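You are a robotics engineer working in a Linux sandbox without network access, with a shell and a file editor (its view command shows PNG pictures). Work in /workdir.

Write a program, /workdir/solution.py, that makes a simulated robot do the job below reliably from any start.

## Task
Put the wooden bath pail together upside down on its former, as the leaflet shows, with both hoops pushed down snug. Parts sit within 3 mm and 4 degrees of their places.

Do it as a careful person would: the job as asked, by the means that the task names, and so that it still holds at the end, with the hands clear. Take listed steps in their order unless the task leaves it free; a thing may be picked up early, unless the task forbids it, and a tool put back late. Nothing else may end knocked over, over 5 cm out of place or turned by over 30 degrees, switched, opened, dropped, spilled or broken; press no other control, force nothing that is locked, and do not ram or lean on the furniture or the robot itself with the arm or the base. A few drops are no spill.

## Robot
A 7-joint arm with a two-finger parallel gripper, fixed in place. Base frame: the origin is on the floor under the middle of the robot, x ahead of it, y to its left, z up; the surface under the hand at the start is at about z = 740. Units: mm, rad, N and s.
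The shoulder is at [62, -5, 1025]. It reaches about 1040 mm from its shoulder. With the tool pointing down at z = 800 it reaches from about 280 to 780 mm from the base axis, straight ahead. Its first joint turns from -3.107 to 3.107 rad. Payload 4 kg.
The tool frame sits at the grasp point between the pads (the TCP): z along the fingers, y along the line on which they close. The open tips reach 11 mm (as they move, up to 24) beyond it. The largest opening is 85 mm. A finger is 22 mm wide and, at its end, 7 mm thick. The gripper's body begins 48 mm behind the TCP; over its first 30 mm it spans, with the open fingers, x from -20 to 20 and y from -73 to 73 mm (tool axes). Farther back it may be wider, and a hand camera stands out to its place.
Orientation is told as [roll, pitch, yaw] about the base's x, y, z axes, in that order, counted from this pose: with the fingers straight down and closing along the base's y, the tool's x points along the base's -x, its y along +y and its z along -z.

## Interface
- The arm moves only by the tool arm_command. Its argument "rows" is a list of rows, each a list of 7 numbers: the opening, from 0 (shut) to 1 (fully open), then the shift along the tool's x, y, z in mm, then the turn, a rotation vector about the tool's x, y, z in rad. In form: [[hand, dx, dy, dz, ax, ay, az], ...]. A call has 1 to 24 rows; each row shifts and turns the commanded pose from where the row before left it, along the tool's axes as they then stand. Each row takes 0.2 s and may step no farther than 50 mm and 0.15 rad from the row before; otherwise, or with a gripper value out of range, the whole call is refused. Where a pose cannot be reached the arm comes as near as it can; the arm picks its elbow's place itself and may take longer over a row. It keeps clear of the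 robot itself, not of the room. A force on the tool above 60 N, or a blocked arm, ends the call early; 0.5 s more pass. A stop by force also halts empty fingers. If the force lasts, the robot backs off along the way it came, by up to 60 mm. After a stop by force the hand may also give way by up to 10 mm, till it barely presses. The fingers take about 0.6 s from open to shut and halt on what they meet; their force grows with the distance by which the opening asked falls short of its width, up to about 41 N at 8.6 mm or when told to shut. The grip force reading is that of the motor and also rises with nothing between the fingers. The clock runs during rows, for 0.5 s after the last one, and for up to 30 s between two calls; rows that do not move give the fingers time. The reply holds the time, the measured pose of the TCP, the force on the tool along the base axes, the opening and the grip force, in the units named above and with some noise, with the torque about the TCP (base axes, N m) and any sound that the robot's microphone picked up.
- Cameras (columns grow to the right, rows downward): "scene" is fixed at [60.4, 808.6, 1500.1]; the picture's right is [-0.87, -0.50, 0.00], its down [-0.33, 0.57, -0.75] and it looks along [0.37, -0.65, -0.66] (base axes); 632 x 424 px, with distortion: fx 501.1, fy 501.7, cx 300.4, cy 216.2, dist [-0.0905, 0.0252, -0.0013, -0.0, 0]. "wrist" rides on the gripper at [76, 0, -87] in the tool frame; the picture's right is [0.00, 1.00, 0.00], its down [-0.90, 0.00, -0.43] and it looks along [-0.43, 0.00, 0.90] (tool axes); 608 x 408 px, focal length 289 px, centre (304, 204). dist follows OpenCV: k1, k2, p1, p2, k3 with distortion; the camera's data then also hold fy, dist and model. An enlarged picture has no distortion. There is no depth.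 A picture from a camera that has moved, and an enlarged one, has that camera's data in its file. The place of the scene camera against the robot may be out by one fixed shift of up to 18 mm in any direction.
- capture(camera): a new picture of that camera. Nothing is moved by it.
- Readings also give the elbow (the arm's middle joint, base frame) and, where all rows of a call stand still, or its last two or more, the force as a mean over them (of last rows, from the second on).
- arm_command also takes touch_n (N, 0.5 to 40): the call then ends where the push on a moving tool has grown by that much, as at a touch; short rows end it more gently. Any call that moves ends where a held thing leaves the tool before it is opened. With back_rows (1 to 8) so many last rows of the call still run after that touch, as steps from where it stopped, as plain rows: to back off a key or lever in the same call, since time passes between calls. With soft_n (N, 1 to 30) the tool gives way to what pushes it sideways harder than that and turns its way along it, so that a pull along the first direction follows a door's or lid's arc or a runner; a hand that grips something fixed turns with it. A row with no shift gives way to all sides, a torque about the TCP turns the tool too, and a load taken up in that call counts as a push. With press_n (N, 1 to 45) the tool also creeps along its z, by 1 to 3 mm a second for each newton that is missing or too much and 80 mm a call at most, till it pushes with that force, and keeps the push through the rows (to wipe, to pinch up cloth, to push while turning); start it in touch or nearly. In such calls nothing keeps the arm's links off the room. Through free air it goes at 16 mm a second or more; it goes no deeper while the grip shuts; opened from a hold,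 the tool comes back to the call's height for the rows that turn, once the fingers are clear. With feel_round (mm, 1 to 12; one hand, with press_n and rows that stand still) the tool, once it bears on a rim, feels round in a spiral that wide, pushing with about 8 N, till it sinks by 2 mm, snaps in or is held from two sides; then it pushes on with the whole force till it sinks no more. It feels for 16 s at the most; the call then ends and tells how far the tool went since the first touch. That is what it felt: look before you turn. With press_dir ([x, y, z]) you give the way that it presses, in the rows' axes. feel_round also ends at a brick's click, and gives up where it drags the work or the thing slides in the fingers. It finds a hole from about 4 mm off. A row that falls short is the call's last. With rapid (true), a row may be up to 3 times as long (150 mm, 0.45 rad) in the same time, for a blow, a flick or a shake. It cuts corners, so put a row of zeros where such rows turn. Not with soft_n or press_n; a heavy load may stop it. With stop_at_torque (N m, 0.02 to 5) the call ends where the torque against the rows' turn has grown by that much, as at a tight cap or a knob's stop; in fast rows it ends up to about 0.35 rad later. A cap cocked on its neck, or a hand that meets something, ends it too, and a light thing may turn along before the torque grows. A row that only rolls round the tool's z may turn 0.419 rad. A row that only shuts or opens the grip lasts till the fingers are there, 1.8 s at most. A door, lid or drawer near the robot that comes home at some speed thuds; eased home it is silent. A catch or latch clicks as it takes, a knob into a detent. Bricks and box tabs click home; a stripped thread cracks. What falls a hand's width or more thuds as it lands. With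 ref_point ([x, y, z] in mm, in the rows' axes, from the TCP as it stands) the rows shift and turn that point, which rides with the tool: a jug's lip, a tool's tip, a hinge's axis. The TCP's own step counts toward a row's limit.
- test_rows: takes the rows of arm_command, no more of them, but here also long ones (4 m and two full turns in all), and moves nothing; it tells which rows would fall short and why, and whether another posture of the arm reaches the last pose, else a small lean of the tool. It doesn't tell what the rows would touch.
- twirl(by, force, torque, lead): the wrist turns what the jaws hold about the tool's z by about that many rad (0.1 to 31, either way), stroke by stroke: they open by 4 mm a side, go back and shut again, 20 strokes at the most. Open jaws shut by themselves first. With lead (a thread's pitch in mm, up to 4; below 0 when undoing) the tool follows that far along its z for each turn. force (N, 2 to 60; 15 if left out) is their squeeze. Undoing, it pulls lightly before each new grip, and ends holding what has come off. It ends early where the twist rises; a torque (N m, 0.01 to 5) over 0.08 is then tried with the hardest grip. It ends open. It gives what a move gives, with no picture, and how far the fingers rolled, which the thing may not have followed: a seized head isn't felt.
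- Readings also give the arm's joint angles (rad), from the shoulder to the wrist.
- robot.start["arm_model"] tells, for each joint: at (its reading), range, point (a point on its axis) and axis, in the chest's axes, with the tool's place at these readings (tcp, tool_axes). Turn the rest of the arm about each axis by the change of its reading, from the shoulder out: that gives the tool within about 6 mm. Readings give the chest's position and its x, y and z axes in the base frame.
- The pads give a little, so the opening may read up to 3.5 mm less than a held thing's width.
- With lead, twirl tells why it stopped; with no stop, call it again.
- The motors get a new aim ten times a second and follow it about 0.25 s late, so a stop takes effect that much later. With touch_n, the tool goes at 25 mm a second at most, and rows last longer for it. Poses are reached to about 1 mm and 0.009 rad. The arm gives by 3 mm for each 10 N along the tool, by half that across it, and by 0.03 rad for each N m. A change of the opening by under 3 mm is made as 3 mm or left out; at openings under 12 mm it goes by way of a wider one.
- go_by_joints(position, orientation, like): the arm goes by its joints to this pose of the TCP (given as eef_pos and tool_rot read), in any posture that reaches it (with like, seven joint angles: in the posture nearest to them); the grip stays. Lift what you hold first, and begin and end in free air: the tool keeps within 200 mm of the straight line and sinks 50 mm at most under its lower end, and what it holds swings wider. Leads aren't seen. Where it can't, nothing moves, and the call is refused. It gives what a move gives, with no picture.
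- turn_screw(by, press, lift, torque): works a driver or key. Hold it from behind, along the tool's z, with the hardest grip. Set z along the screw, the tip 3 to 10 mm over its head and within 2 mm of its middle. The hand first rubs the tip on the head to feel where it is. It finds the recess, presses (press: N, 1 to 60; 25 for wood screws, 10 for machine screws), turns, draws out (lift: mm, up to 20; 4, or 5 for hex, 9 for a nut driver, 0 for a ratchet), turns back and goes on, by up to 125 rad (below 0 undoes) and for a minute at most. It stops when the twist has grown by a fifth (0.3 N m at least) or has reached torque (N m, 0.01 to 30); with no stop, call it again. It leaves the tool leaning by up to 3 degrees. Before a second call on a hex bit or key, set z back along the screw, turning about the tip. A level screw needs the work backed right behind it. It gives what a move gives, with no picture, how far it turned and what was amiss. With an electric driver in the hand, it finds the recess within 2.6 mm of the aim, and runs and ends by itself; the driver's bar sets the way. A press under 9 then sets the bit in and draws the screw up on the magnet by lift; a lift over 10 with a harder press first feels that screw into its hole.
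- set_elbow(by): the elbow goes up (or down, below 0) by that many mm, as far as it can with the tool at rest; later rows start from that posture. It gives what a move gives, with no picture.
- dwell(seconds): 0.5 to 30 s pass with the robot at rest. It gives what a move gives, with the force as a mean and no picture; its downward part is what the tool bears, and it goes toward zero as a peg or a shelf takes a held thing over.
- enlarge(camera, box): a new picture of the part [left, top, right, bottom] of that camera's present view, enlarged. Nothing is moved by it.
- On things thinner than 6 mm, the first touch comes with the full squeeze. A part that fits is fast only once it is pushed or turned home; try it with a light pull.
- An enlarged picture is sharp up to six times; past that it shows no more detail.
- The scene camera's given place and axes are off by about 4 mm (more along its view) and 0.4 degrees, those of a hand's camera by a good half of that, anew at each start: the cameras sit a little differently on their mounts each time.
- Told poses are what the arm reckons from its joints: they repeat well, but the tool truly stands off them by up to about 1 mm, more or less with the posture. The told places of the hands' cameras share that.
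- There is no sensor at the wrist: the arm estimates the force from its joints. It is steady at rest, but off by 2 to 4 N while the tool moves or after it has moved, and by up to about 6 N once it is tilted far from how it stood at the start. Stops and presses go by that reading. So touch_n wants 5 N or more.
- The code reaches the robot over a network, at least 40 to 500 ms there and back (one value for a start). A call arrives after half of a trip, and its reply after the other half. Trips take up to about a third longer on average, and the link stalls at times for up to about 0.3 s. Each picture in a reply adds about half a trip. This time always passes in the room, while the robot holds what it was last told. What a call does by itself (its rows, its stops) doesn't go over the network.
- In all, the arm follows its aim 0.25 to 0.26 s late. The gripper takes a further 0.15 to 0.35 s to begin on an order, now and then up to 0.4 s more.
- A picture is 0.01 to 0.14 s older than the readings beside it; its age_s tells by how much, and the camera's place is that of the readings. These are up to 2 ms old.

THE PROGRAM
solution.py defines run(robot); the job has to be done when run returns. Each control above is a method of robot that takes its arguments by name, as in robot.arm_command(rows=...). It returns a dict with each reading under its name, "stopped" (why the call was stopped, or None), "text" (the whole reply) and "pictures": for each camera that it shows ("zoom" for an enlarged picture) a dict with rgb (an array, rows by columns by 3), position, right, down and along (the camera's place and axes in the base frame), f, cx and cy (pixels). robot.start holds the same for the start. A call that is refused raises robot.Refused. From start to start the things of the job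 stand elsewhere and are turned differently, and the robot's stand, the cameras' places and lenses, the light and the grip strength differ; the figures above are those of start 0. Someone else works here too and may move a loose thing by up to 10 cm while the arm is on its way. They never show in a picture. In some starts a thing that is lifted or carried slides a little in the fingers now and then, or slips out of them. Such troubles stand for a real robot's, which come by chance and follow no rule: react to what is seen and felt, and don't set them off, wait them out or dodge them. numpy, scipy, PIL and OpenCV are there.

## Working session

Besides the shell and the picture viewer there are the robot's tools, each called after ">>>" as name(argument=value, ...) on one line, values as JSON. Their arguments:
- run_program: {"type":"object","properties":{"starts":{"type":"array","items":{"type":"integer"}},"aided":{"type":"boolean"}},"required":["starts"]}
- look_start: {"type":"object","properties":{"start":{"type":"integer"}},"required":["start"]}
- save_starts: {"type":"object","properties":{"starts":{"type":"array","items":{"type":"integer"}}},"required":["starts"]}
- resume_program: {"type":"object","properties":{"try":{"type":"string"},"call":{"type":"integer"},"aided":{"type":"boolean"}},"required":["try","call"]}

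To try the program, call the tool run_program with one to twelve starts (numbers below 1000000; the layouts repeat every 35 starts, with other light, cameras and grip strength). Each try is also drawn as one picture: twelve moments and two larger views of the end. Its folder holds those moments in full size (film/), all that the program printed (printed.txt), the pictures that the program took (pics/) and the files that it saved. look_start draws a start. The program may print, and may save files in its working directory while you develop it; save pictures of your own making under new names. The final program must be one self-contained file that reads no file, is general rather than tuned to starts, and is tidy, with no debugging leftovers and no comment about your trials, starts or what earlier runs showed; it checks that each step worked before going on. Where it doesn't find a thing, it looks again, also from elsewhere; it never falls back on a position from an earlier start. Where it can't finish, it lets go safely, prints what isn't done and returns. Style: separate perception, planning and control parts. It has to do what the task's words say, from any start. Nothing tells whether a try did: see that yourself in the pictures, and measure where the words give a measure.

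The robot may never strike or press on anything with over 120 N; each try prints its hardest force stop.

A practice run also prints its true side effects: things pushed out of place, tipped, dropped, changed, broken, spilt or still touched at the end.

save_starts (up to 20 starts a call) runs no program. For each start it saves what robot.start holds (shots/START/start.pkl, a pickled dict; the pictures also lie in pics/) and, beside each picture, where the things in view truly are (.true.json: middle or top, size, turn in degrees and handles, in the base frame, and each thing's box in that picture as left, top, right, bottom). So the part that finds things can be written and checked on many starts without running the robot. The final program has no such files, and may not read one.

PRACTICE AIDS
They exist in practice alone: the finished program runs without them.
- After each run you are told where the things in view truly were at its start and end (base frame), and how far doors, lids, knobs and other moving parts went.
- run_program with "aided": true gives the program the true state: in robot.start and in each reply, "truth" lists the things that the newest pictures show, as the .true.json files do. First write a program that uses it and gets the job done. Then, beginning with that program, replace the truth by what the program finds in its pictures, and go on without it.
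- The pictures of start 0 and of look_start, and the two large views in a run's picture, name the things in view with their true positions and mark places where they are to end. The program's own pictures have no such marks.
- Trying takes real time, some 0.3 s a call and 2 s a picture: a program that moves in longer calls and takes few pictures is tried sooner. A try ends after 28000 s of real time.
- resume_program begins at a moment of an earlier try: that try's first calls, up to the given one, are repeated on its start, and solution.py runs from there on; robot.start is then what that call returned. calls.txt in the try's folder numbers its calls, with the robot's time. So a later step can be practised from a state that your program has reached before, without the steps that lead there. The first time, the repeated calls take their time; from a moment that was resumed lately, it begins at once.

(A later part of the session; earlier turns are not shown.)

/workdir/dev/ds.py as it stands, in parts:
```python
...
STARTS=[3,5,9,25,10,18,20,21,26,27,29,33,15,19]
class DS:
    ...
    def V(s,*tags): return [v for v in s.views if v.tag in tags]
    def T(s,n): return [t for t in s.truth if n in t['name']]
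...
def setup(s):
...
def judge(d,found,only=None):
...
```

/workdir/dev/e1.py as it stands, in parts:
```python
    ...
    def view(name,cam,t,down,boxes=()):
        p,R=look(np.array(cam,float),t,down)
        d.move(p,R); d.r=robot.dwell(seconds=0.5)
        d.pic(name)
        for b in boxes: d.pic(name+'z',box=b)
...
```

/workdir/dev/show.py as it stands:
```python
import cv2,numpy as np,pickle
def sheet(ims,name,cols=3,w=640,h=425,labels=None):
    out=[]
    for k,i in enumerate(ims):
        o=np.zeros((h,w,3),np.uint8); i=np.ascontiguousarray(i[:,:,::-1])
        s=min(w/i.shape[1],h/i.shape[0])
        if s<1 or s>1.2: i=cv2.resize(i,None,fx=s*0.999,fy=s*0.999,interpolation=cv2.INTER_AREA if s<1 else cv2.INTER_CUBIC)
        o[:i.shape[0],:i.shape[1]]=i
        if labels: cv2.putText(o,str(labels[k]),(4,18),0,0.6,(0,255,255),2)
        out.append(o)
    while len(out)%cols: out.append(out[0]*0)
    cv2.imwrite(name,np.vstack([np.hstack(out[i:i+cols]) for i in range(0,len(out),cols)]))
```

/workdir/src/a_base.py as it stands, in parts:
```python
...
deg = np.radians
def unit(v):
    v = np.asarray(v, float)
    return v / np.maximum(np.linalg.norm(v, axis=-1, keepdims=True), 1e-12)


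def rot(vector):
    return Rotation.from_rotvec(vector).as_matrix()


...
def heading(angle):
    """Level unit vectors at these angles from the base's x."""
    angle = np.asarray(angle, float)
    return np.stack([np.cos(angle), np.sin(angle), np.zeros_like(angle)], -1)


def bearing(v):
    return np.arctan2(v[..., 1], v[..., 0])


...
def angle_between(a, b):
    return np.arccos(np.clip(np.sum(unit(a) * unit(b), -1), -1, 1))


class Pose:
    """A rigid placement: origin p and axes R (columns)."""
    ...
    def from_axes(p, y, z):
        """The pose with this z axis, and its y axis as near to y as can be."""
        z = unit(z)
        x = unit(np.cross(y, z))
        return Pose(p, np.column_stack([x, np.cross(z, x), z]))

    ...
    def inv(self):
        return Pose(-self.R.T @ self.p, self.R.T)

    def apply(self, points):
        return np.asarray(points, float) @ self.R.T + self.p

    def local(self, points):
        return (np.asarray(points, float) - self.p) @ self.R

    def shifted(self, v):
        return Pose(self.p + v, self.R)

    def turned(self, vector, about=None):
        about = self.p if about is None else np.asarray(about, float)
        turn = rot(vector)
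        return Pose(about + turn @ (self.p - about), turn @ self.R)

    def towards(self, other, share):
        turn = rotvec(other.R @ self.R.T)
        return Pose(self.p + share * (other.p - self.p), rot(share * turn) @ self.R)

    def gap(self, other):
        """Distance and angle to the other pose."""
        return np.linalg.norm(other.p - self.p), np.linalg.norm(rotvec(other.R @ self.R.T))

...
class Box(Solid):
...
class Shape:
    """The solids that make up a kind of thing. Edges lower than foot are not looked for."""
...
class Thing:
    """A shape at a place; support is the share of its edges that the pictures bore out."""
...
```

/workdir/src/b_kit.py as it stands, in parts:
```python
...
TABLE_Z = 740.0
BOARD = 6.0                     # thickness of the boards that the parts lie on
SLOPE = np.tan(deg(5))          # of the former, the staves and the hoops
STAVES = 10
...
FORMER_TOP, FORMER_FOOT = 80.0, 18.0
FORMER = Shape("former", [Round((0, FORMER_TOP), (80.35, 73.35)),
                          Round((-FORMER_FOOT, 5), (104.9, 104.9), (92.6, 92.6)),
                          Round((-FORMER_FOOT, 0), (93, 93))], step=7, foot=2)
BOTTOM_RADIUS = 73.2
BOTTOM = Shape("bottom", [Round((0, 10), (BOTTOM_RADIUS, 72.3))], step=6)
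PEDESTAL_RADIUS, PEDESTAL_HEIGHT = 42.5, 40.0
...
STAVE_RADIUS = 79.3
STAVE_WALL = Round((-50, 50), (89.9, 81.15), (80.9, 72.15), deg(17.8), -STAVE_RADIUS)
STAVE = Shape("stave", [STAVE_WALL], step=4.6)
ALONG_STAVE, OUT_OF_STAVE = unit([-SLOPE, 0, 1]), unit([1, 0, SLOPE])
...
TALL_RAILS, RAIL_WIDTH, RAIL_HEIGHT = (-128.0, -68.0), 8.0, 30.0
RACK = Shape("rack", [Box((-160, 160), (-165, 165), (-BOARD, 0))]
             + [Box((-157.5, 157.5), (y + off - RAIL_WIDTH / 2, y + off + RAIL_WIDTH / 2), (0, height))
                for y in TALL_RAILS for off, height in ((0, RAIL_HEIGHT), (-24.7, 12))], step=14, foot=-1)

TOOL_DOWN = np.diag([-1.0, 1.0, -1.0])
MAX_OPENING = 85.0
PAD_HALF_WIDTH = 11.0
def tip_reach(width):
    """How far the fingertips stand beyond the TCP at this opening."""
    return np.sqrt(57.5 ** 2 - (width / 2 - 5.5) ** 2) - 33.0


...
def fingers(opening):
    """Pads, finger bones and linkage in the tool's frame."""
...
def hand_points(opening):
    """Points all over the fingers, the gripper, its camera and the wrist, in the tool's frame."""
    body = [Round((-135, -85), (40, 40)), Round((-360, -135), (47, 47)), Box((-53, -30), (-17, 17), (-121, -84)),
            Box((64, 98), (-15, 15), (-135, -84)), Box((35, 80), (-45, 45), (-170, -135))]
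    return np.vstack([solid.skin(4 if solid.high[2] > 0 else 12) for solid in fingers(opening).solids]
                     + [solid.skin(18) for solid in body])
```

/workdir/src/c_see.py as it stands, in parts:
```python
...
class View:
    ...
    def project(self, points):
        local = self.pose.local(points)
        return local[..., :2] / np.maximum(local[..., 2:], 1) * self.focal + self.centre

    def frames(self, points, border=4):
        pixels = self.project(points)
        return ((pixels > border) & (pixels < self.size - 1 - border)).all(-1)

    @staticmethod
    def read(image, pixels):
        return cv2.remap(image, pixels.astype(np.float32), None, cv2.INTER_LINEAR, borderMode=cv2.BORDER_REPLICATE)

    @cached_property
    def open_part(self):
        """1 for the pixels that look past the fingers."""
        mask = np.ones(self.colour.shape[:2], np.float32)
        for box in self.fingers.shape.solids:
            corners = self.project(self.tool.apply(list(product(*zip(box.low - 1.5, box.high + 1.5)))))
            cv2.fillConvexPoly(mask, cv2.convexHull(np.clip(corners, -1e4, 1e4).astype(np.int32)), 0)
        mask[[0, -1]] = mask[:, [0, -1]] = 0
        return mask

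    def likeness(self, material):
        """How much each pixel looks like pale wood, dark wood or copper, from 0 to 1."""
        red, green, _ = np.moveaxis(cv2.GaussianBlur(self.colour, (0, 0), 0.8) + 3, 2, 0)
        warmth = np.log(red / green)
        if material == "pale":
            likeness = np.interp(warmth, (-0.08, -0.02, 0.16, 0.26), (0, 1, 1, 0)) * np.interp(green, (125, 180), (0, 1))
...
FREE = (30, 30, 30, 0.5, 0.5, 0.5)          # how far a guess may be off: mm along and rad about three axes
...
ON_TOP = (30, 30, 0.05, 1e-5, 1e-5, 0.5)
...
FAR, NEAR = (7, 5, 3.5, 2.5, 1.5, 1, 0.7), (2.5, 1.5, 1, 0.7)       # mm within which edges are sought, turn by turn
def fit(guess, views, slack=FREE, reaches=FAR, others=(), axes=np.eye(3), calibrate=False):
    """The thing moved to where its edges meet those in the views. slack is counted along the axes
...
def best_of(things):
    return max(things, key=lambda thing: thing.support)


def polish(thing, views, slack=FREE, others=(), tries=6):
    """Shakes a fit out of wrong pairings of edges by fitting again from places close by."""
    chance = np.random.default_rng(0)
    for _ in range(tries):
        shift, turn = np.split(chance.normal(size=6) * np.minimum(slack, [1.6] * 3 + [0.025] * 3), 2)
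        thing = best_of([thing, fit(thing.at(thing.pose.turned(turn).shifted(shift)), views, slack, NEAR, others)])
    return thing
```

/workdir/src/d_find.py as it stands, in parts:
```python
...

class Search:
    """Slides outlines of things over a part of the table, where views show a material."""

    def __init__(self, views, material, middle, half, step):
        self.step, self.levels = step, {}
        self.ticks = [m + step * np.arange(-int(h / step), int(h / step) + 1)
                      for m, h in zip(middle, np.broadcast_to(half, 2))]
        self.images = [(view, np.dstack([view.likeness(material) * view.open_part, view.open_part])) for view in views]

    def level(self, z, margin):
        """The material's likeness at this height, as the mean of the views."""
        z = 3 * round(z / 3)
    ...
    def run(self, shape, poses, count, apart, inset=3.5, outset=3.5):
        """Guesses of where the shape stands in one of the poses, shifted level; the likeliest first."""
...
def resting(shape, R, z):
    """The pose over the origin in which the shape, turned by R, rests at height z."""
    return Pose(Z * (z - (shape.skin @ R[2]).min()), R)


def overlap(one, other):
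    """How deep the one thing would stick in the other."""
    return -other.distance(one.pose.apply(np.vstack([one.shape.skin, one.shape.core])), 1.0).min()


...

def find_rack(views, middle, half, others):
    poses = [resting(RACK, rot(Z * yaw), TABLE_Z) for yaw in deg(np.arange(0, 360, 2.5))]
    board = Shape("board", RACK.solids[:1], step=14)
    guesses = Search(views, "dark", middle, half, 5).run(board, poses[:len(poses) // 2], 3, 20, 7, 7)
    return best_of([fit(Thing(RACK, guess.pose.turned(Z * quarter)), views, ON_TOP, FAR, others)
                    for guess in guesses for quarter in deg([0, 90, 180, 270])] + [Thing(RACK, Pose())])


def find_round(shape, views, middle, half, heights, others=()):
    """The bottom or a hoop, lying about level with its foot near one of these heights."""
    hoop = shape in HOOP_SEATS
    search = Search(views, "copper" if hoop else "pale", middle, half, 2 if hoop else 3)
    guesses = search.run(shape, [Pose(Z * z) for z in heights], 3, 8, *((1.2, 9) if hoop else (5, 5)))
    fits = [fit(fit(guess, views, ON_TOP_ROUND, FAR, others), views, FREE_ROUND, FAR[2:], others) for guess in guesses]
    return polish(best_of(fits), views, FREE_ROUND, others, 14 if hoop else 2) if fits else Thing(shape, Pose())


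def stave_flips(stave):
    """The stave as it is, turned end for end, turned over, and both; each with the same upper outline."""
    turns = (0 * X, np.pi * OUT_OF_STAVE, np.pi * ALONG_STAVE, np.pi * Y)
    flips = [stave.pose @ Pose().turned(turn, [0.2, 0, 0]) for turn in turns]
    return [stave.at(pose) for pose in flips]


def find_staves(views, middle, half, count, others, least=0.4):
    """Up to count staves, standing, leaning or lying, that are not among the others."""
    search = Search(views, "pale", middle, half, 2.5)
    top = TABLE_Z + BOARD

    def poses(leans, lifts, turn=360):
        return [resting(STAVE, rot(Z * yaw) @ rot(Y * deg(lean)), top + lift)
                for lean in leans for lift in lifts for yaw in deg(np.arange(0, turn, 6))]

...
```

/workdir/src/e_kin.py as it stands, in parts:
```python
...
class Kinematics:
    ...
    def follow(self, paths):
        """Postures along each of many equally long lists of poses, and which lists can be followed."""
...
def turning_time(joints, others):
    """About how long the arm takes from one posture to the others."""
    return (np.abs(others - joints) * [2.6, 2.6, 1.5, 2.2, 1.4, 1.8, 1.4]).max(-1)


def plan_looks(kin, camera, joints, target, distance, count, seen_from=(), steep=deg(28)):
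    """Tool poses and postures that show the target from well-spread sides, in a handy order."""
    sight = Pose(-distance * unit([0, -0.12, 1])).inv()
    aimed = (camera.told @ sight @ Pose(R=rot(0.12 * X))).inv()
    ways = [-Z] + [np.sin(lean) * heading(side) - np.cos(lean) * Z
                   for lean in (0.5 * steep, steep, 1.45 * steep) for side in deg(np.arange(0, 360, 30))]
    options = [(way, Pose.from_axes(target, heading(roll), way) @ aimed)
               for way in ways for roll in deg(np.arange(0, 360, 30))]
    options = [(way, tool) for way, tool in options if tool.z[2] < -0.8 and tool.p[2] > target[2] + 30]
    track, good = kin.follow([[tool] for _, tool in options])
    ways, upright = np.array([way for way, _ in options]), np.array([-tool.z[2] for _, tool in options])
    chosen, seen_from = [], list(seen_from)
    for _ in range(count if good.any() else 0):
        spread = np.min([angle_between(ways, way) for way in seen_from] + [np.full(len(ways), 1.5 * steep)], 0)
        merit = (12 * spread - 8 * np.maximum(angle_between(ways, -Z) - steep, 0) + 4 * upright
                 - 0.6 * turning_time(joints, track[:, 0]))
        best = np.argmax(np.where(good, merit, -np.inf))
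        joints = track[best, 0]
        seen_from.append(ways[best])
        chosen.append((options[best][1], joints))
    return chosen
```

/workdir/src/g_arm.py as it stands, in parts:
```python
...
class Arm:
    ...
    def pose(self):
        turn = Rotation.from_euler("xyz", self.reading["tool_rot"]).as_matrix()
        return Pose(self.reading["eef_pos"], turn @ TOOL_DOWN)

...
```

```bash
cd /workdir && python3 - <<'E'
p='src/b_kit.py'; s=open(p).read()
s=s.replace('''TOOL_DOWN =''','''TRAY = Shape("hoop board", [Box((-135, 135), (-165, 165), (-BOARD, 0))], step=14, foot=-1)

# The room behind the former, where the leaflet stands, is kept out of. Its origin is the former's.
BACKGROUND = Shape("background", [Box((225 + 22 * k, 700), (-330, 330), (-18, 25 + 50 * k)) for k in range(6)], step=50)

TOOL_DOWN =''')
open(p,'w').write(s)

p='src/c_see.py'; s=open(p).read()
s=s.replace('''    @cached_property
    def open_part(self):
        """1 for the pixels that look past the fingers."""
        mask = np.ones(self.colour.shape[:2], np.float32)
        for box in self.fingers.shape.solids:
            corners = self.project(self.tool.apply(list(product(*zip(box.low - 1.5, box.high + 1.5)))))
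            cv2.fillConvexPoly(mask, cv2.convexHull(np.clip(corners, -1e4, 1e4).astype(np.int32)), 0)
''','''    def open_part(self, things):
        """1 for the pixels that look past the fingers and these things."""
        mask = np.ones(self.colour.shape[:2], np.float32)
        bodies = [self.tool.apply(list(product(*zip(box.low - 1.5, box.high + 1.5)))) for box in self.fingers.shape.solids]
        for points in bodies + [thing.pose.apply(thing.shape.skin) for thing in things]:
            cv2.fillConvexPoly(mask, cv2.convexHull(np.clip(self.project(points), -1e4, 1e4).astype(np.int32)), 0)
''')
open(p,'w').write(s)

p='src/d_find.py'; s=open(p).read()
s=s.replace('''    """Slides outlines of things over a part of the table, where views show a material."""

    def __init__(self, views, material, middle, half, step):''','''    """Slides outlines of things over a part of the table, where views show a material outside known things."""

    def __init__(self, views, material, middle, half, step, known=()):''')
s=s.replace('''        self.images = [(view, np.dstack([view.likeness(material) * view.open_part, view.open_part])) for view in views]
''','''        masks = [view.open_part(known) for view in views]
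        self.images = [(view, np.dstack([view.likeness(material) * mask, mask])) for view, mask in zip(views, masks)]
''')
a=s.index('def find_rack'); b=s.index('def find_round')
s=s[:a]+'''def find_board(shape, views, middle, half, others):
    """The rack or the hoop board."""
    poses = [resting(shape, rot(Z * yaw), TABLE_Z) for yaw in deg(np.arange(0, 180, 2.5))]
    search = Search(views, "dark", middle, half, 5)
    guesses = search.run(Shape("board", shape.solids[:1], step=14), poses, 4, 20, 7, 7)
    return best_of([fit(Thing(shape, guess.pose.turned(Z * quarter)), views, ON_TOP, FAR, others)
                    for guess in guesses for quarter in deg([0, 90, 180, 270])] + [Thing(shape, Pose())])


'''+s[b:]
a=s.index('def find_staves')
s=s[:a]+'''def guess_staves(views, middle, half, count, others):
    """Rough poses of staves, standing, leaning or lying, that are not among the others."""
    search = Search(views, "pale", middle, half, 2.5, [thing for thing in others if thing.shape in (STAVE, BOTTOM)])

    def poses(leans, lifts, turn=360):
        return [resting(STAVE, rot(Z * yaw) @ rot(Y * deg(lean)), TABLE_Z + BOARD + lift)
                for lean in leans for lift in lifts for yaw in deg(np.arange(0, turn, 6))]

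    more = min(count, 4) + 2
    upright = (search.run(STAVE, poses([0], [0, 12]), count + 2, 20)
               + search.run(STAVE, poses([-30, -20, -10, 15, 25, 35], [0]), more, 20))
    lying = (search.run(STAVE, poses([95], [-6, 0, 6, 12], 180), more, 14)
             + search.run(STAVE, poses([48, 60, 72, 84], [0, 8]), more, 14))
    return upright + [flip for guess in lying for flip in stave_flips(guess)]


def sift_staves(guesses, views, count, others):
    """Up to count staves that the views bear out, fitted from the guesses."""
    fits, found = [fit(guess, views, FREE, FAR, others) for guess in guesses], []
    while len(found) < count:
        around = (*found, *others)
        fits = [stave for stave in fits if all(overlap(stave, other) < 3.2 for other in around)]
        if not fits:
            break
        stave = best_of(fits)
        fits.remove(stave)
        stave = best_of([fit(flip, views, FREE, FAR[1:], around) for flip in stave_flips(stave)])
        stave = polish(stave, views, FREE, around, 3)
        if stave.support < SURE_STAVE:
            break
        if all(overlap(stave, other) < 3.2 for other in found):
            found.append(stave)
            fits = [fit(other, views, FREE, NEAR, (stave, *around)) if 15 < other.pose.gap(stave.pose)[0] < 110 else other
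                    for other in fits]
    return found


def find_staves(views, middle, half, count, others, guesses=()):
    """Up to count staves; each one that is found makes the search for the rest easier."""
    found = sift_staves(guesses, views, count, others)
    while len(found) < count:
        around, missing = (*found, *others), count - len(found)
        more = sift_staves(guess_staves(views, middle, half, missing, around), views, missing, around)
        if not more:
            break
        found += more
    return found
'''
s=s.replace('''class Search:''','''SURE_STAVE, SURE_ROUND = 0.42, 0.45         # the support from which a fit is believed


class Search:''')
open(p,'w').write(s)
p='src/b_kit.py'; s=open(p).read()
s=s.replace('''TRAY = ''','''RACK_PLACES = [Pose((x, y - 8.8, 50), rot(-np.pi / 2 * Z)) for y in TALL_RAILS for x in 63.0 * np.arange(-2, 3)]
TRAY = ''')
open(p,'w').write(s)
E
cat > dev/t6.py <<'E'
exec(open('/workdir/dev/ds.py').read())
for s in STARTS:
    d=setup(s); t=time.time()
    found=find_staves(d.V('rack','over'),d.r.pose.p[:2]-[40,0],(200,270),10,[d.f,d.r,d.h],[Thing(STAVE,d.r.pose@p) for p in RACK_PLACES])
    t1=time.time()-t
    r=find_board(RACK,d.V('over'),(580,80),(280,560),[d.f]); tr=find_board(TRAY,d.V('over'),(580,80),(280,560),[d.f,r]); T=d.T('hoop board')[0]
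    print(s,judge(d,found),round(t1,1),'rack',round(r.pose.gap(d.r.pose)[0],1),'tray',(tr.pose.p-T['centre'])[:2].round(),round(np.degrees(bearing(tr.pose.x))-T['yaw']),round(tr.support,2),flush=True)
E
timeout 560 python3 dev/t6.py
```

```text
3 0.66 0.69 0.70 0.73 0.69 0.74(e1.4 t95/95) 0.63 0.76(e0.8 t88/88) 0.70 0.65 5.2 rack 0.2 tray [2. 2.] 0 0.47
5 0.74 0.71 0.72 0.73 0.67 0.84(e1.1 t84/84) 0.76 0.71 0.63(e0.9 t94/95) 0.79(e1.4 t73/73) 5.4 rack 0.1 tray [-15. 551.] 181 0.47
9 0.75 0.84(e0.9 t80/79) 0.75 0.69(e0.8 t95/95) 0.74 0.73 0.72 0.71 0.72(e1.1 t95/95) 0.68 6.8 rack 0.7 tray [0. 2.] 0 0.63
25 0.69(e1.5 t28/29) 0.71 0.75 0.74 0.71 0.70(e1.8 t95/95) 0.72 0.71 0.76 0.73 4.6 rack 0.3 tray [ -9. 587.] 198 0.47
10 0.72 0.73 0.70 0.74 0.65(e0.5 t95/95) 0.71 0.65 0.66 0.68 0.65(e0.5 t86/86) 5.8 rack 0.4 tray [-0. -0.] 180 0.49
18 0.70 0.76 0.75 0.67 0.73(e0.5 t101/101) 0.75 0.77 0.75 0.72 0.68 4.7 rack 0.1 tray [ -5. 548.] 1 0.59
20 0.62(e0.6 t96/95) 0.64 0.66 0.67 0.47(e1.5 t94/95) 0.60(e1.1 t62/62) 0.66 0.64 0.73 0.56 5.7 rack 0.2 tray [ 1. -1.] 0 0.41
21 0.77 0.74 0.74 0.74 0.81(e0.9 t86/86) 0.69 0.70(e0.8 t96/95) 0.69 0.67 0.70 5.2 rack 0.2 tray [-1.  1.] 0 0.49
26 0.74(e0.9 t95/95) 0.71(e0.4 t16/16) 0.74 0.81 0.61(e0.6 t94/95) 0.60(e0.6 t4/4) 0.69 0.66 BAD0.70(e1.9 t3/0) 0.74 5.8 rack 0.6 tray [  3. 598.] -2 0.55
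27 0.76 0.75 0.76 0.72 0.72 0.82(e0.8 t74/74) 0.75 0.76 0.78 0.67 4.5 rack 0.4 tray [-0.  0.] 0 0.54
29 0.58(e1.7 t95/95) 0.64 0.63 0.71(e1.4 t96/95) 0.67 0.67 0.53(e0.8 t88/89) 0.64 0.61 BAD0.65(e1.7 t85/95) 5.7 rack 1.9 tray [0. 0.] 180 0.49
33 0.70 0.68 0.70 0.69 0.67(e1.6 t95/95) 0.76(e0.9 t79/79) 0.74(e1.7 t77/77) 0.68 0.68 0.68 6.2 rack 0.4 tray [ 33. 578.] 3 0.51
15 0.57 0.62 0.61 BAD0.62(e2.5 t3/0) 0.65 0.62 0.58(e0.9 t94/95) 0.60 0.62 0.58 4.6 rack 0.4 tray [-1.  1.] 0 0.51
19 0.78 0.78 0.78(e1.0 t95/95) 0.78 0.76 0.76 0.74 0.76 0.76 0.75 4.3 rack 0.2 tray [0. 0.] 0 0.62
```

```bash
cd /workdir && python3 - <<'E'
p='src/d_find.py'; s=open(p).read()
s=s.replace('''search = Search(views, "dark", middle, half, 5)''','''search = Search(views, "dark", middle, half, 5, others)''')
s+='''

def find_in_hand(held, view, others):
    """The held thing as the view shows it; it may have slid or turned between the pads."""
    axes, tips = view.tool.R, view.tool.apply(17 * Z)
    firm = fit(held, [view], (0.4, 0.3, 0.4, 0.006, 0.006, 0.006), NEAR, others, axes)
    slack = (6, 0.6, 6, 0.04, 0.15, 0.04)
    slid = fit(held, [view], slack, FAR[1:], others, axes)
    if max(firm.support, slid.support) < 0.6:
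        slid = best_of([slid] + [fit(held.at(held.pose.turned(view.tool.y * turn, tips).shifted(view.tool.z * out)),
                                     [view], slack, FAR[1:], others, axes)
                                 for turn in (0, -0.12, 0.12, -0.25, 0.25, -0.45, 0.45) for out in (0, 6)])
    return slid if slid.support > firm.support + 0.08 else firm


class World:
    """Where everything is believed to be."""

    def __init__(self):
        self.things = []
        self.phase = -np.pi / 2     # the bearing of the first stave's place from the former's middle

    def all(self, *shapes):
        return [thing for thing in self.things if thing.shape in shapes]

    def one(self, shape):
        return next(iter(self.all(shape)), None)

    def but(self, *things):
        return [thing for thing in self.things if thing not in things]

    def put(self, thing, instead=None):
        """Notes the thing, in place of what was known of it."""
        self.things = self.but(instead if thing.shape is STAVE else self.one(thing.shape)) + [thing]
        return thing

    def forget(self, *things):
        self.things = self.but(*things)

    def obstacles(self, *but):
        return self.but(*but) + [Thing(BACKGROUND, former.pose) for former in self.all(FORMER)]

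    def on_former(self, radius, angle, height):
        return Pose(self.one(FORMER).pose.p + radius * heading(angle) + height * Z, rot(Z * angle))

    def stave_place(self, number):
        return self.on_former(STAVE_RADIUS, self.phase + number * 2 * np.pi / STAVES, 50)

    def seated(self):
        """The staves that stand at their places on the former, by the numbers of those."""
        seated = {}
        for stave in self.all(STAVE):
            angle = bearing(stave.pose.p - self.one(FORMER).pose.p)
            distance, turn = stave.pose.gap(self.on_former(STAVE_RADIUS + 0.8, angle, 50))
            if distance < 3.2 and turn < deg(6):
                seated[round((angle - self.phase) * STAVES / (2 * np.pi)) % STAVES] = stave
        return seated

    def off_centre(self, thing):
        return (thing.pose.p - self.one(FORMER).pose.p) * [1, 1, 0]

    def height(self, thing):
        return thing.pose.p[2] - self.one(FORMER).pose.p[2]
'''
open(p,'w').write(s)

p='src/e_kin.py'; s=open(p).read()
a=s.index('def plan_looks')
s=s[:a].rstrip()+'\n'
open(p,'w').write(s)
E
cat > src/f_plan.py <<'E'


# =============================================================================================
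# Planning: looks, grips and ways
# =============================================================================================

CRUISE = TABLE_Z + 145          # nothing that travels hangs lower than this


@dataclass(eq=False)
class Way:
    """Poses of the tool from free air to a goal, and the posture at the first of them."""
    poses: list
    cost: float = 0.0
    joints: np.ndarray = None

    goal = property(lambda self: self.poses[-1])


@dataclass(eq=False)
class Grip:
    """A way to a thing, the jaws' opening on it and when they hold, and the thing's pose in the tool then."""
    way: Way
    opening: float
    width: float
    held: Pose
    leeway: float = 2.0


def clearance(body, poses, things):
    """The least distance of a body's points, at any of the poses, from the things and the table."""
    points = np.vstack([pose.apply(body) for pose in poses])
    middle, reach = (points.min(0) + points.max(0)) / 2, np.linalg.norm(np.ptp(points, axis=0)) / 2
    near = [thing for thing in things if thing.distance(middle[None], reach + 25)[0] < reach + 25]
    return min([points[:, 2].min() - TABLE_Z] + [thing.distance(points).min() for thing in near])


def between(poses, step=12.0):
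    """The poses, with more of them in the gaps."""
    return [poses[0]] + [a.towards(b, share) for a, b in zip(poses, poses[1:])
                         for share in np.linspace(0, 1, int(a.gap(b)[0] / step) + 2)[1:]]


def raised(tool, body):
    return tool.shifted(Z * max(0.0, CRUISE - tool.apply(body)[:, 2].min()))


def reachable(kin, ways, joints):
    """Those of the ways that the arm can follow, also from well above; each is charged for the time to get there."""
    if not ways:
        return []
    track, good = kin.follow([[way.poses[0].shifted(Z * max(0.0, CRUISE + 70 - way.poses[0].p[2])), *way.poses]
                              for way in ways])
    for way, postures in zip(ways, track):
        way.joints = postures[1]
        strain = np.maximum(np.abs(postures[:, 4]).max() - 1.3, 0) + 3 * np.maximum(0.5 - postures[:, 3].min(), 0)
        way.cost += 0.1 * turning_time(joints, way.joints) + strain
    return sorted([way for way, ok in zip(ways, good) if ok], key=lambda way: way.cost)


def plan_looks(kin, camera, joints, things, target, distance, count, steep):
    """Ways to tool poses that show the target from well-spread sides, in a handy order."""
    sight = Pose(-distance * unit([0, -0.12, 1])).inv()
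    aimed = (camera.told @ sight @ Pose(R=rot(0.12 * X))).inv()
    sights = [-Z] + [np.sin(lean) * heading(side) - np.cos(lean) * Z
                     for lean in (0.5 * steep, steep, 1.45 * steep) for side in deg(np.arange(0, 360, 30))]
    options = [(sight, Pose.from_axes(target, heading(roll), sight) @ aimed)
               for sight in sights for roll in deg(np.arange(0, 360, 30))]
    options = [(sight, tool) for sight, tool in options if tool.z[2] < -0.8 and tool.p[2] > CRUISE]
    if not options:
        return []
    track, good = kin.follow([[tool] for _, tool in options])
    sights, upright = np.array([sight for sight, _ in options]), np.array([-tool.z[2] for _, tool in options])
    chosen, spread = [], np.full(len(sights), 1.5 * steep)
    while len(chosen) < count and good.any():
        merit = (12 * spread - 8 * np.maximum(angle_between(sights, -Z) - steep, 0) + 4 * upright
                 - 0.6 * turning_time(joints, track[:, 0]))
        best = np.argmax(np.where(good, merit, -np.inf))
        good[best] = False
        if clearance(hand_points(MAX_OPENING), [options[best][1]], things) > 12:
            joints, spread = track[best, 0], np.minimum(spread, angle_between(sights, sights[best]))
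            chosen.append(Way([options[best][1]], joints=joints))
    return chosen


def free_grips(kin, joints, grips, things):
    """Yields the grips that the arm reaches and the hand has room for, the best first."""
    by_way = {grip.way: grip for grip in grips}
    for way in reachable(kin, list(by_way), joints):
        grip = by_way[way]
        hand = hand_points(grip.opening)
        if (clearance(hand, [way.goal], things) > grip.leeway
                and clearance(hand, between([raised(way.poses[0], hand), *way.poses]), things) > grip.leeway):
            yield grip


def first_free(kin, joints, ways, body, things, leeway):
    """The best of the ways along which the body keeps clear of the things, or None."""
    return next((way for way in reachable(kin, ways, joints)
                 if clearance(body, [way.goal], things) > leeway and clearance(body, between(way.poses), things) > leeway), None)


# The bottom is taken by its rim where that overhangs, and slid to the former's middle afterwards.

def bottom_grips(bottom):
    middle, grips = bottom.pose.apply(5 * Z), []
    for way_in, side in product(heading(deg(np.arange(0, 360, 10))), (1, -1)):
        level = Pose.from_axes(middle - 77 * way_in, side * Z, way_in)
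        tool = level.turned(np.cross(Z, way_in) * deg(9), bottom.pose.p + PEDESTAL_RADIUS * way_in)
        before = tool.shifted(-40 * way_in)
        grips.append(Grip(Way([before.shifted(95 * Z), before, tool]), 52, 10, level.inv() @ bottom.pose, 5))
    return grips


def bottom_ways(world, held):
    """Ways to lay the held bottom on the former, short of its middle by what the lower finger needs."""
    hand, ways = held.inv(), []
    short = max(100 - np.linalg.norm(hand.p[:2]), 0)
    for angle in deg(np.arange(0, 360, 10)):
        turn = Pose(R=rot(Z * (angle - bearing(hand.p))))
        tool = Pose(world.on_former(short, angle, FORMER_TOP + 0.5).p) @ turn @ hand
        ways.append(Way([tool.shifted(55 * Z), tool.shifted(8 * Z), tool]))
    return ways


def centring_ways(world, bottom):
    """Ways on which the two fingertips, 40 mm apart, push the bottom to the former's middle."""
    stop = np.sqrt(BOTTOM_RADIUS ** 2 - 20 ** 2) + PAD_HALF_WIDTH - 0.1
    off, ways = world.off_centre(bottom), []
    for aside, side in product(deg([0, -12, 12, -25, 25, -50, 50]), (1, -1)):
        place = world.on_former(stop, bearing(off) + aside, FORMER_TOP + 2 + tip_reach(40))
        tool = Pose.from_axes(place.p, side * place.y, -Z)
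        before = tool.shifted(place.x * (np.linalg.norm(off) + 9))
        ways.append(Way([before.shifted(50 * Z), before, tool], 10 * abs(aside)))
    return ways


# A stave goes on the former held by its faces at the narrow end. One that lies is first
# taken by its edges and stood against a rail of the rack.

def face_grips(stave):
    grips = []
    for (swing, across), side in product([(0, 0), (18, -3), (-18, 3), (18, 8), (-18, -8), (0, 12), (0, -12),
                                          (35, 10), (-35, -10)], (1, -1)):
        depth = 12 - 7 * abs(np.sin(deg(swing))) * (swing * across <= 0)
        bend = rot(Z * across / 77)
        tip = bend @ [76.65 + SLOPE * depth, 0, 50 - depth] - STAVE_RADIUS * X
        down = bend @ rot(OUT_OF_STAVE * deg(-swing)) @ -ALONG_STAVE
        hold = Pose.from_axes(tip - down * tip_reach(10), side * bend @ OUT_OF_STAVE, down)
        tool = stave.pose @ hold
        for opening, cost in ((30, 0), (20, 1.5)):
            way = Way([tool.shifted(-62 * tool.z), tool.shifted(-22 * tool.z), tool], cost + abs(swing) / 9 + abs(across) / 6)
            grips.append(Grip(way, opening, 9.3, hold.inv()))
    return grips


def edge_grips(stave, floor):
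    """Grips across the stave, as deep as the floor allows and leaning towards its narrow end."""
    ridges = [stave.pose.apply(STAVE_WALL.place(np.column_stack([np.ones(60), np.full(60, side), np.linspace(0, 1, 60)])))
              for side in (0, 1)]
    up = stave.pose.R @ OUT_OF_STAVE
    up, along = up * np.sign(up[2]), stave.pose.R @ ALONG_STAVE
    grips = []
    for lean, at, roll in product((25, 12, 38, 0, 52, 66), (6, 18, -6, 30, -18, 40), (0, 0.5, 1)):
        level = unit(np.cross(along, Z))
        across = unit((1 - roll) * stave.pose.y + roll * level * np.sign(level @ stave.pose.y))
        if roll and abs(stave.pose.y[2]) < 0.04:
            continue
        ends = [ridge[round((at + 50) * 0.59)] for ridge in ridges]
        width = abs((ends[1] - ends[0]) @ across)
        down = -np.cos(deg(lean)) * up - np.sin(deg(lean)) * along
        tool = Pose.from_axes(np.mean(ends, 0), across, down - across * (down @ across))
        tool = tool.shifted(tool.z * (10 - tip_reach(width)))
        tips = np.array(list(product((-11, 0, 11), np.outer((-1, 1), width / 2 + np.array([0, 6, 12])).ravel(), [tip_reach(width)])))
        for _ in range(4):
            tool = tool.shifted(tool.z * min(clearance(tips, [tool], floor) - 0.3, 0))
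        bite = min(np.minimum(tip_reach(width) - z, PAD_HALF_WIDTH - np.abs(x)).max()
                   for x, _, z in (tool.local(ridge).T for ridge in ridges))
        cost = abs(lean - 22) / 25 + abs(at - 6) / 14 + 0.3 * roll + max(5 - bite, 0)
        for tool, (play, more) in product((tool, tool.turned(np.pi * tool.z)), ((11, 0), (6, 1))):
            if bite > 2.2 and tool.z[2] < -0.5:
                way = Way([tool.shifted(-70 * tool.z), tool.shifted(-25 * tool.z), tool], 8 + cost + more)
                grips.append(Grip(way, round(width + play), width, tool.inv() @ stave.pose, 0.9))
    return grips


def seat_ways(world, held, number):
    """Ways that bring the held stave down outside its place, in between its neighbours and into the groove."""
    place = world.stave_place(number)
    steps = [(8, 125), (8, 30), (7, 8.5), (1.0, 8), (0.4, 0)]
    poses = [place.shifted(out * place.x + up * Z) @ held.inv() for out, up in steps]
    lift = 1.5 - clearance(hand_points(17), poses[-1:], world.all(BOTTOM))
    return [Way(poses[:-1] + [poses[-1].shifted(Z * max(lift, 1.0))])] if lift < 5.5 else []


def stand_ways(world, held):
    """Ways that stand the held stave on the rack with its hollow side against a tall rail."""
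    rack, ways = world.one(RACK), []
    for rail, side, x in product(TALL_RAILS, (1, -1), np.arange(-126, 127, 21)):
        place = rack.pose @ Pose((x, rail + side * 9.7, 50.8), rot(Z * side * np.pi / 2))
        place = place.turned(place.y * deg(2), place.apply(-20 * Z))
        steps = [(5, 60), (3, 15), (0, 14), (0, 0)]
        ways.append(Way([place.shifted(out * place.x + up * Z) @ held.inv() for out, up in steps], abs(x) / 100))
    return ways


def plan_setting_down(kin, joints, world, held, opening, others):
    """Where the held stave goes next: the way, and whether that ends at its place on the former."""
    number = min(set(range(STAVES)) - set(world.seated()))
    if opening < MAX_OPENING / 2:
        way = first_free(kin, joints, seat_ways(world, held, number), hand_points(17), others, 0.5)
        if way:
            return way, True
    hand, stave = hand_points(opening), held.apply(STAVE.skin)
    loose = [thing for thing in others if thing.shape is not RACK]
    for way in reachable(kin, stand_ways(world, held), joints):
        back = way.goal.shifted(-45 * way.goal.z)
        if (clearance(stave, between(way.poses[::3]), loose) > 5
                and clearance(hand, between([raised(way.goal, hand), way.goal, back, raised(back, hand)], 25), others) > 5):
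            return way, False
    return None, False


def burden(stave, others):
    """How much it would disturb other staves to lift this one."""
    lifted = [stave.pose.shifted(Z * lift) for lift in (5, 12, 25, 50)]
    covered = [other for other in others if clearance(STAVE.skin, lifted, [other]) < -1]
    leaning = [other for other in others if other.shape is STAVE and overlap(stave, other) > -0.99
               and deg(6) < angle_between(other.pose.z, Z) and other.pose.z[2] < stave.pose.z[2] and stave.pose.z[2] > 0.5]
    return 30 * len(covered) + 15 * len(leaning)


def plan_stave(kin, joints, world):
    """The stave to move next and the grip for it, or None."""
    floor, staves = world.all(RACK, TRAY), [stave for stave in world.all(STAVE) if stave not in world.seated().values()]
    best, least = None, np.inf
    for stave in sorted(staves, key=lambda stave: -stave.pose.z[2]):
        others = world.obstacles(stave)
        base = burden(stave, world.but(stave)) + np.linalg.norm(world.off_centre(stave)) / 300
        grips = face_grips(stave) + (edge_grips(stave, floor) if stave.pose.z[2] < 0.9 and base + 8 < least else [])
        for grip in free_grips(kin, joints, [grip for grip in grips if base + grip.way.cost < least], others):
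            if base + grip.way.cost >= least:
                break
            way, _ = plan_setting_down(kin, grip.way.joints, world, grip.held, grip.opening, others)
            if way and base + grip.way.cost + way.cost < least:
                best, least = (stave, grip), base + grip.way.cost + way.cost
    return best


# A hoop is taken by its wall, let go over the staves and pushed down with a corner of the shut fingers.

def hoop_grips(hoop):
    wall, grips = hoop.shape.solids[0], []
    for angle, slant, swing, side in product(deg(np.arange(0, 360, 15)), (5, 0, -5), (0, 10, -10, 20, -20), (1, -1)):
        out = heading(angle)
        tip = out * (wall.outer[0] + wall.inner[0]) / 2 + Z * (2.5 + 11 * abs(np.sin(deg(swing))))
        down = rot(out * deg(swing)) @ (out * SLOPE - Z)
        hold = Pose.from_axes(tip - down * tip_reach(3), side * out, down)
        tool = hoop.pose @ hold.turned(np.cross(Z, out) * deg(5 - slant), tip + 5 * Z)
        for opening, cost in ((22, 0), (14, 1.5)):
            way = Way([tool.shifted(-85 * tool.z), tool.shifted(-26 * tool.z), tool], cost + (5 - slant) / 4 + abs(swing) / 8)
            grips.append(Grip(way, opening, 3.5, hold.inv(), 1.2))
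    return grips


def hoop_ways(world, held):
    """Ways that bring the held hoop level round the staves' ends, with the fingertips just above them."""
    tips = held.local([(x, y, tip_reach(14)) for x in (-11, 11) for y in (-14, 14)])
    ways = []
    for angle in deg(np.arange(0, 360, 10)):
        tool = world.on_former(0, angle, 100 + 1.3 - tips[:, 2].min()) @ held.inv()
        ways.append(Way([tool.shifted(45 * Z), tool.shifted(10 * Z), tool]))
    return ways


def push_ways(world, hoop, angle, travel):
    """Ways that push the hoop down along the staves by travel at most, at about this bearing."""
    wall, ways = hoop.shape.solids[0], []
    for aside, lean, side in product(deg([0, -15, 15, -30, 30, -45, 45]), (13, 18), (1, -1)):
        out = heading(angle + aside)
        height = hoop.pose.apply(wall.z[1] * Z + wall.inner[1] * hoop.pose.R.T @ out)[2] - world.one(FORMER).pose.p[2]
        corner = world.on_former(STAVE_WALL.outer[0] - SLOPE * height + 0.5, angle + aside, height)
        tool = Pose.from_axes(corner.p, side * corner.y, -Z - out * np.tan(deg(lean)))
        tool = tool.shifted(tool.x * np.sign(tool.x @ out) * PAD_HALF_WIDTH - tool.z * tip_reach(0))
        up = corner.R @ ALONG_STAVE
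        over = tool.shifted(up * (125 - height) + 6 * out)
        ways.append(Way([over, tool.shifted(12 * up + 2.5 * out), tool.shifted(4 * up), tool.shifted(-travel * up)],
                        4 * abs(aside) + (lean - 13) / 5))
    return ways
E
```

```text
(no output)
```

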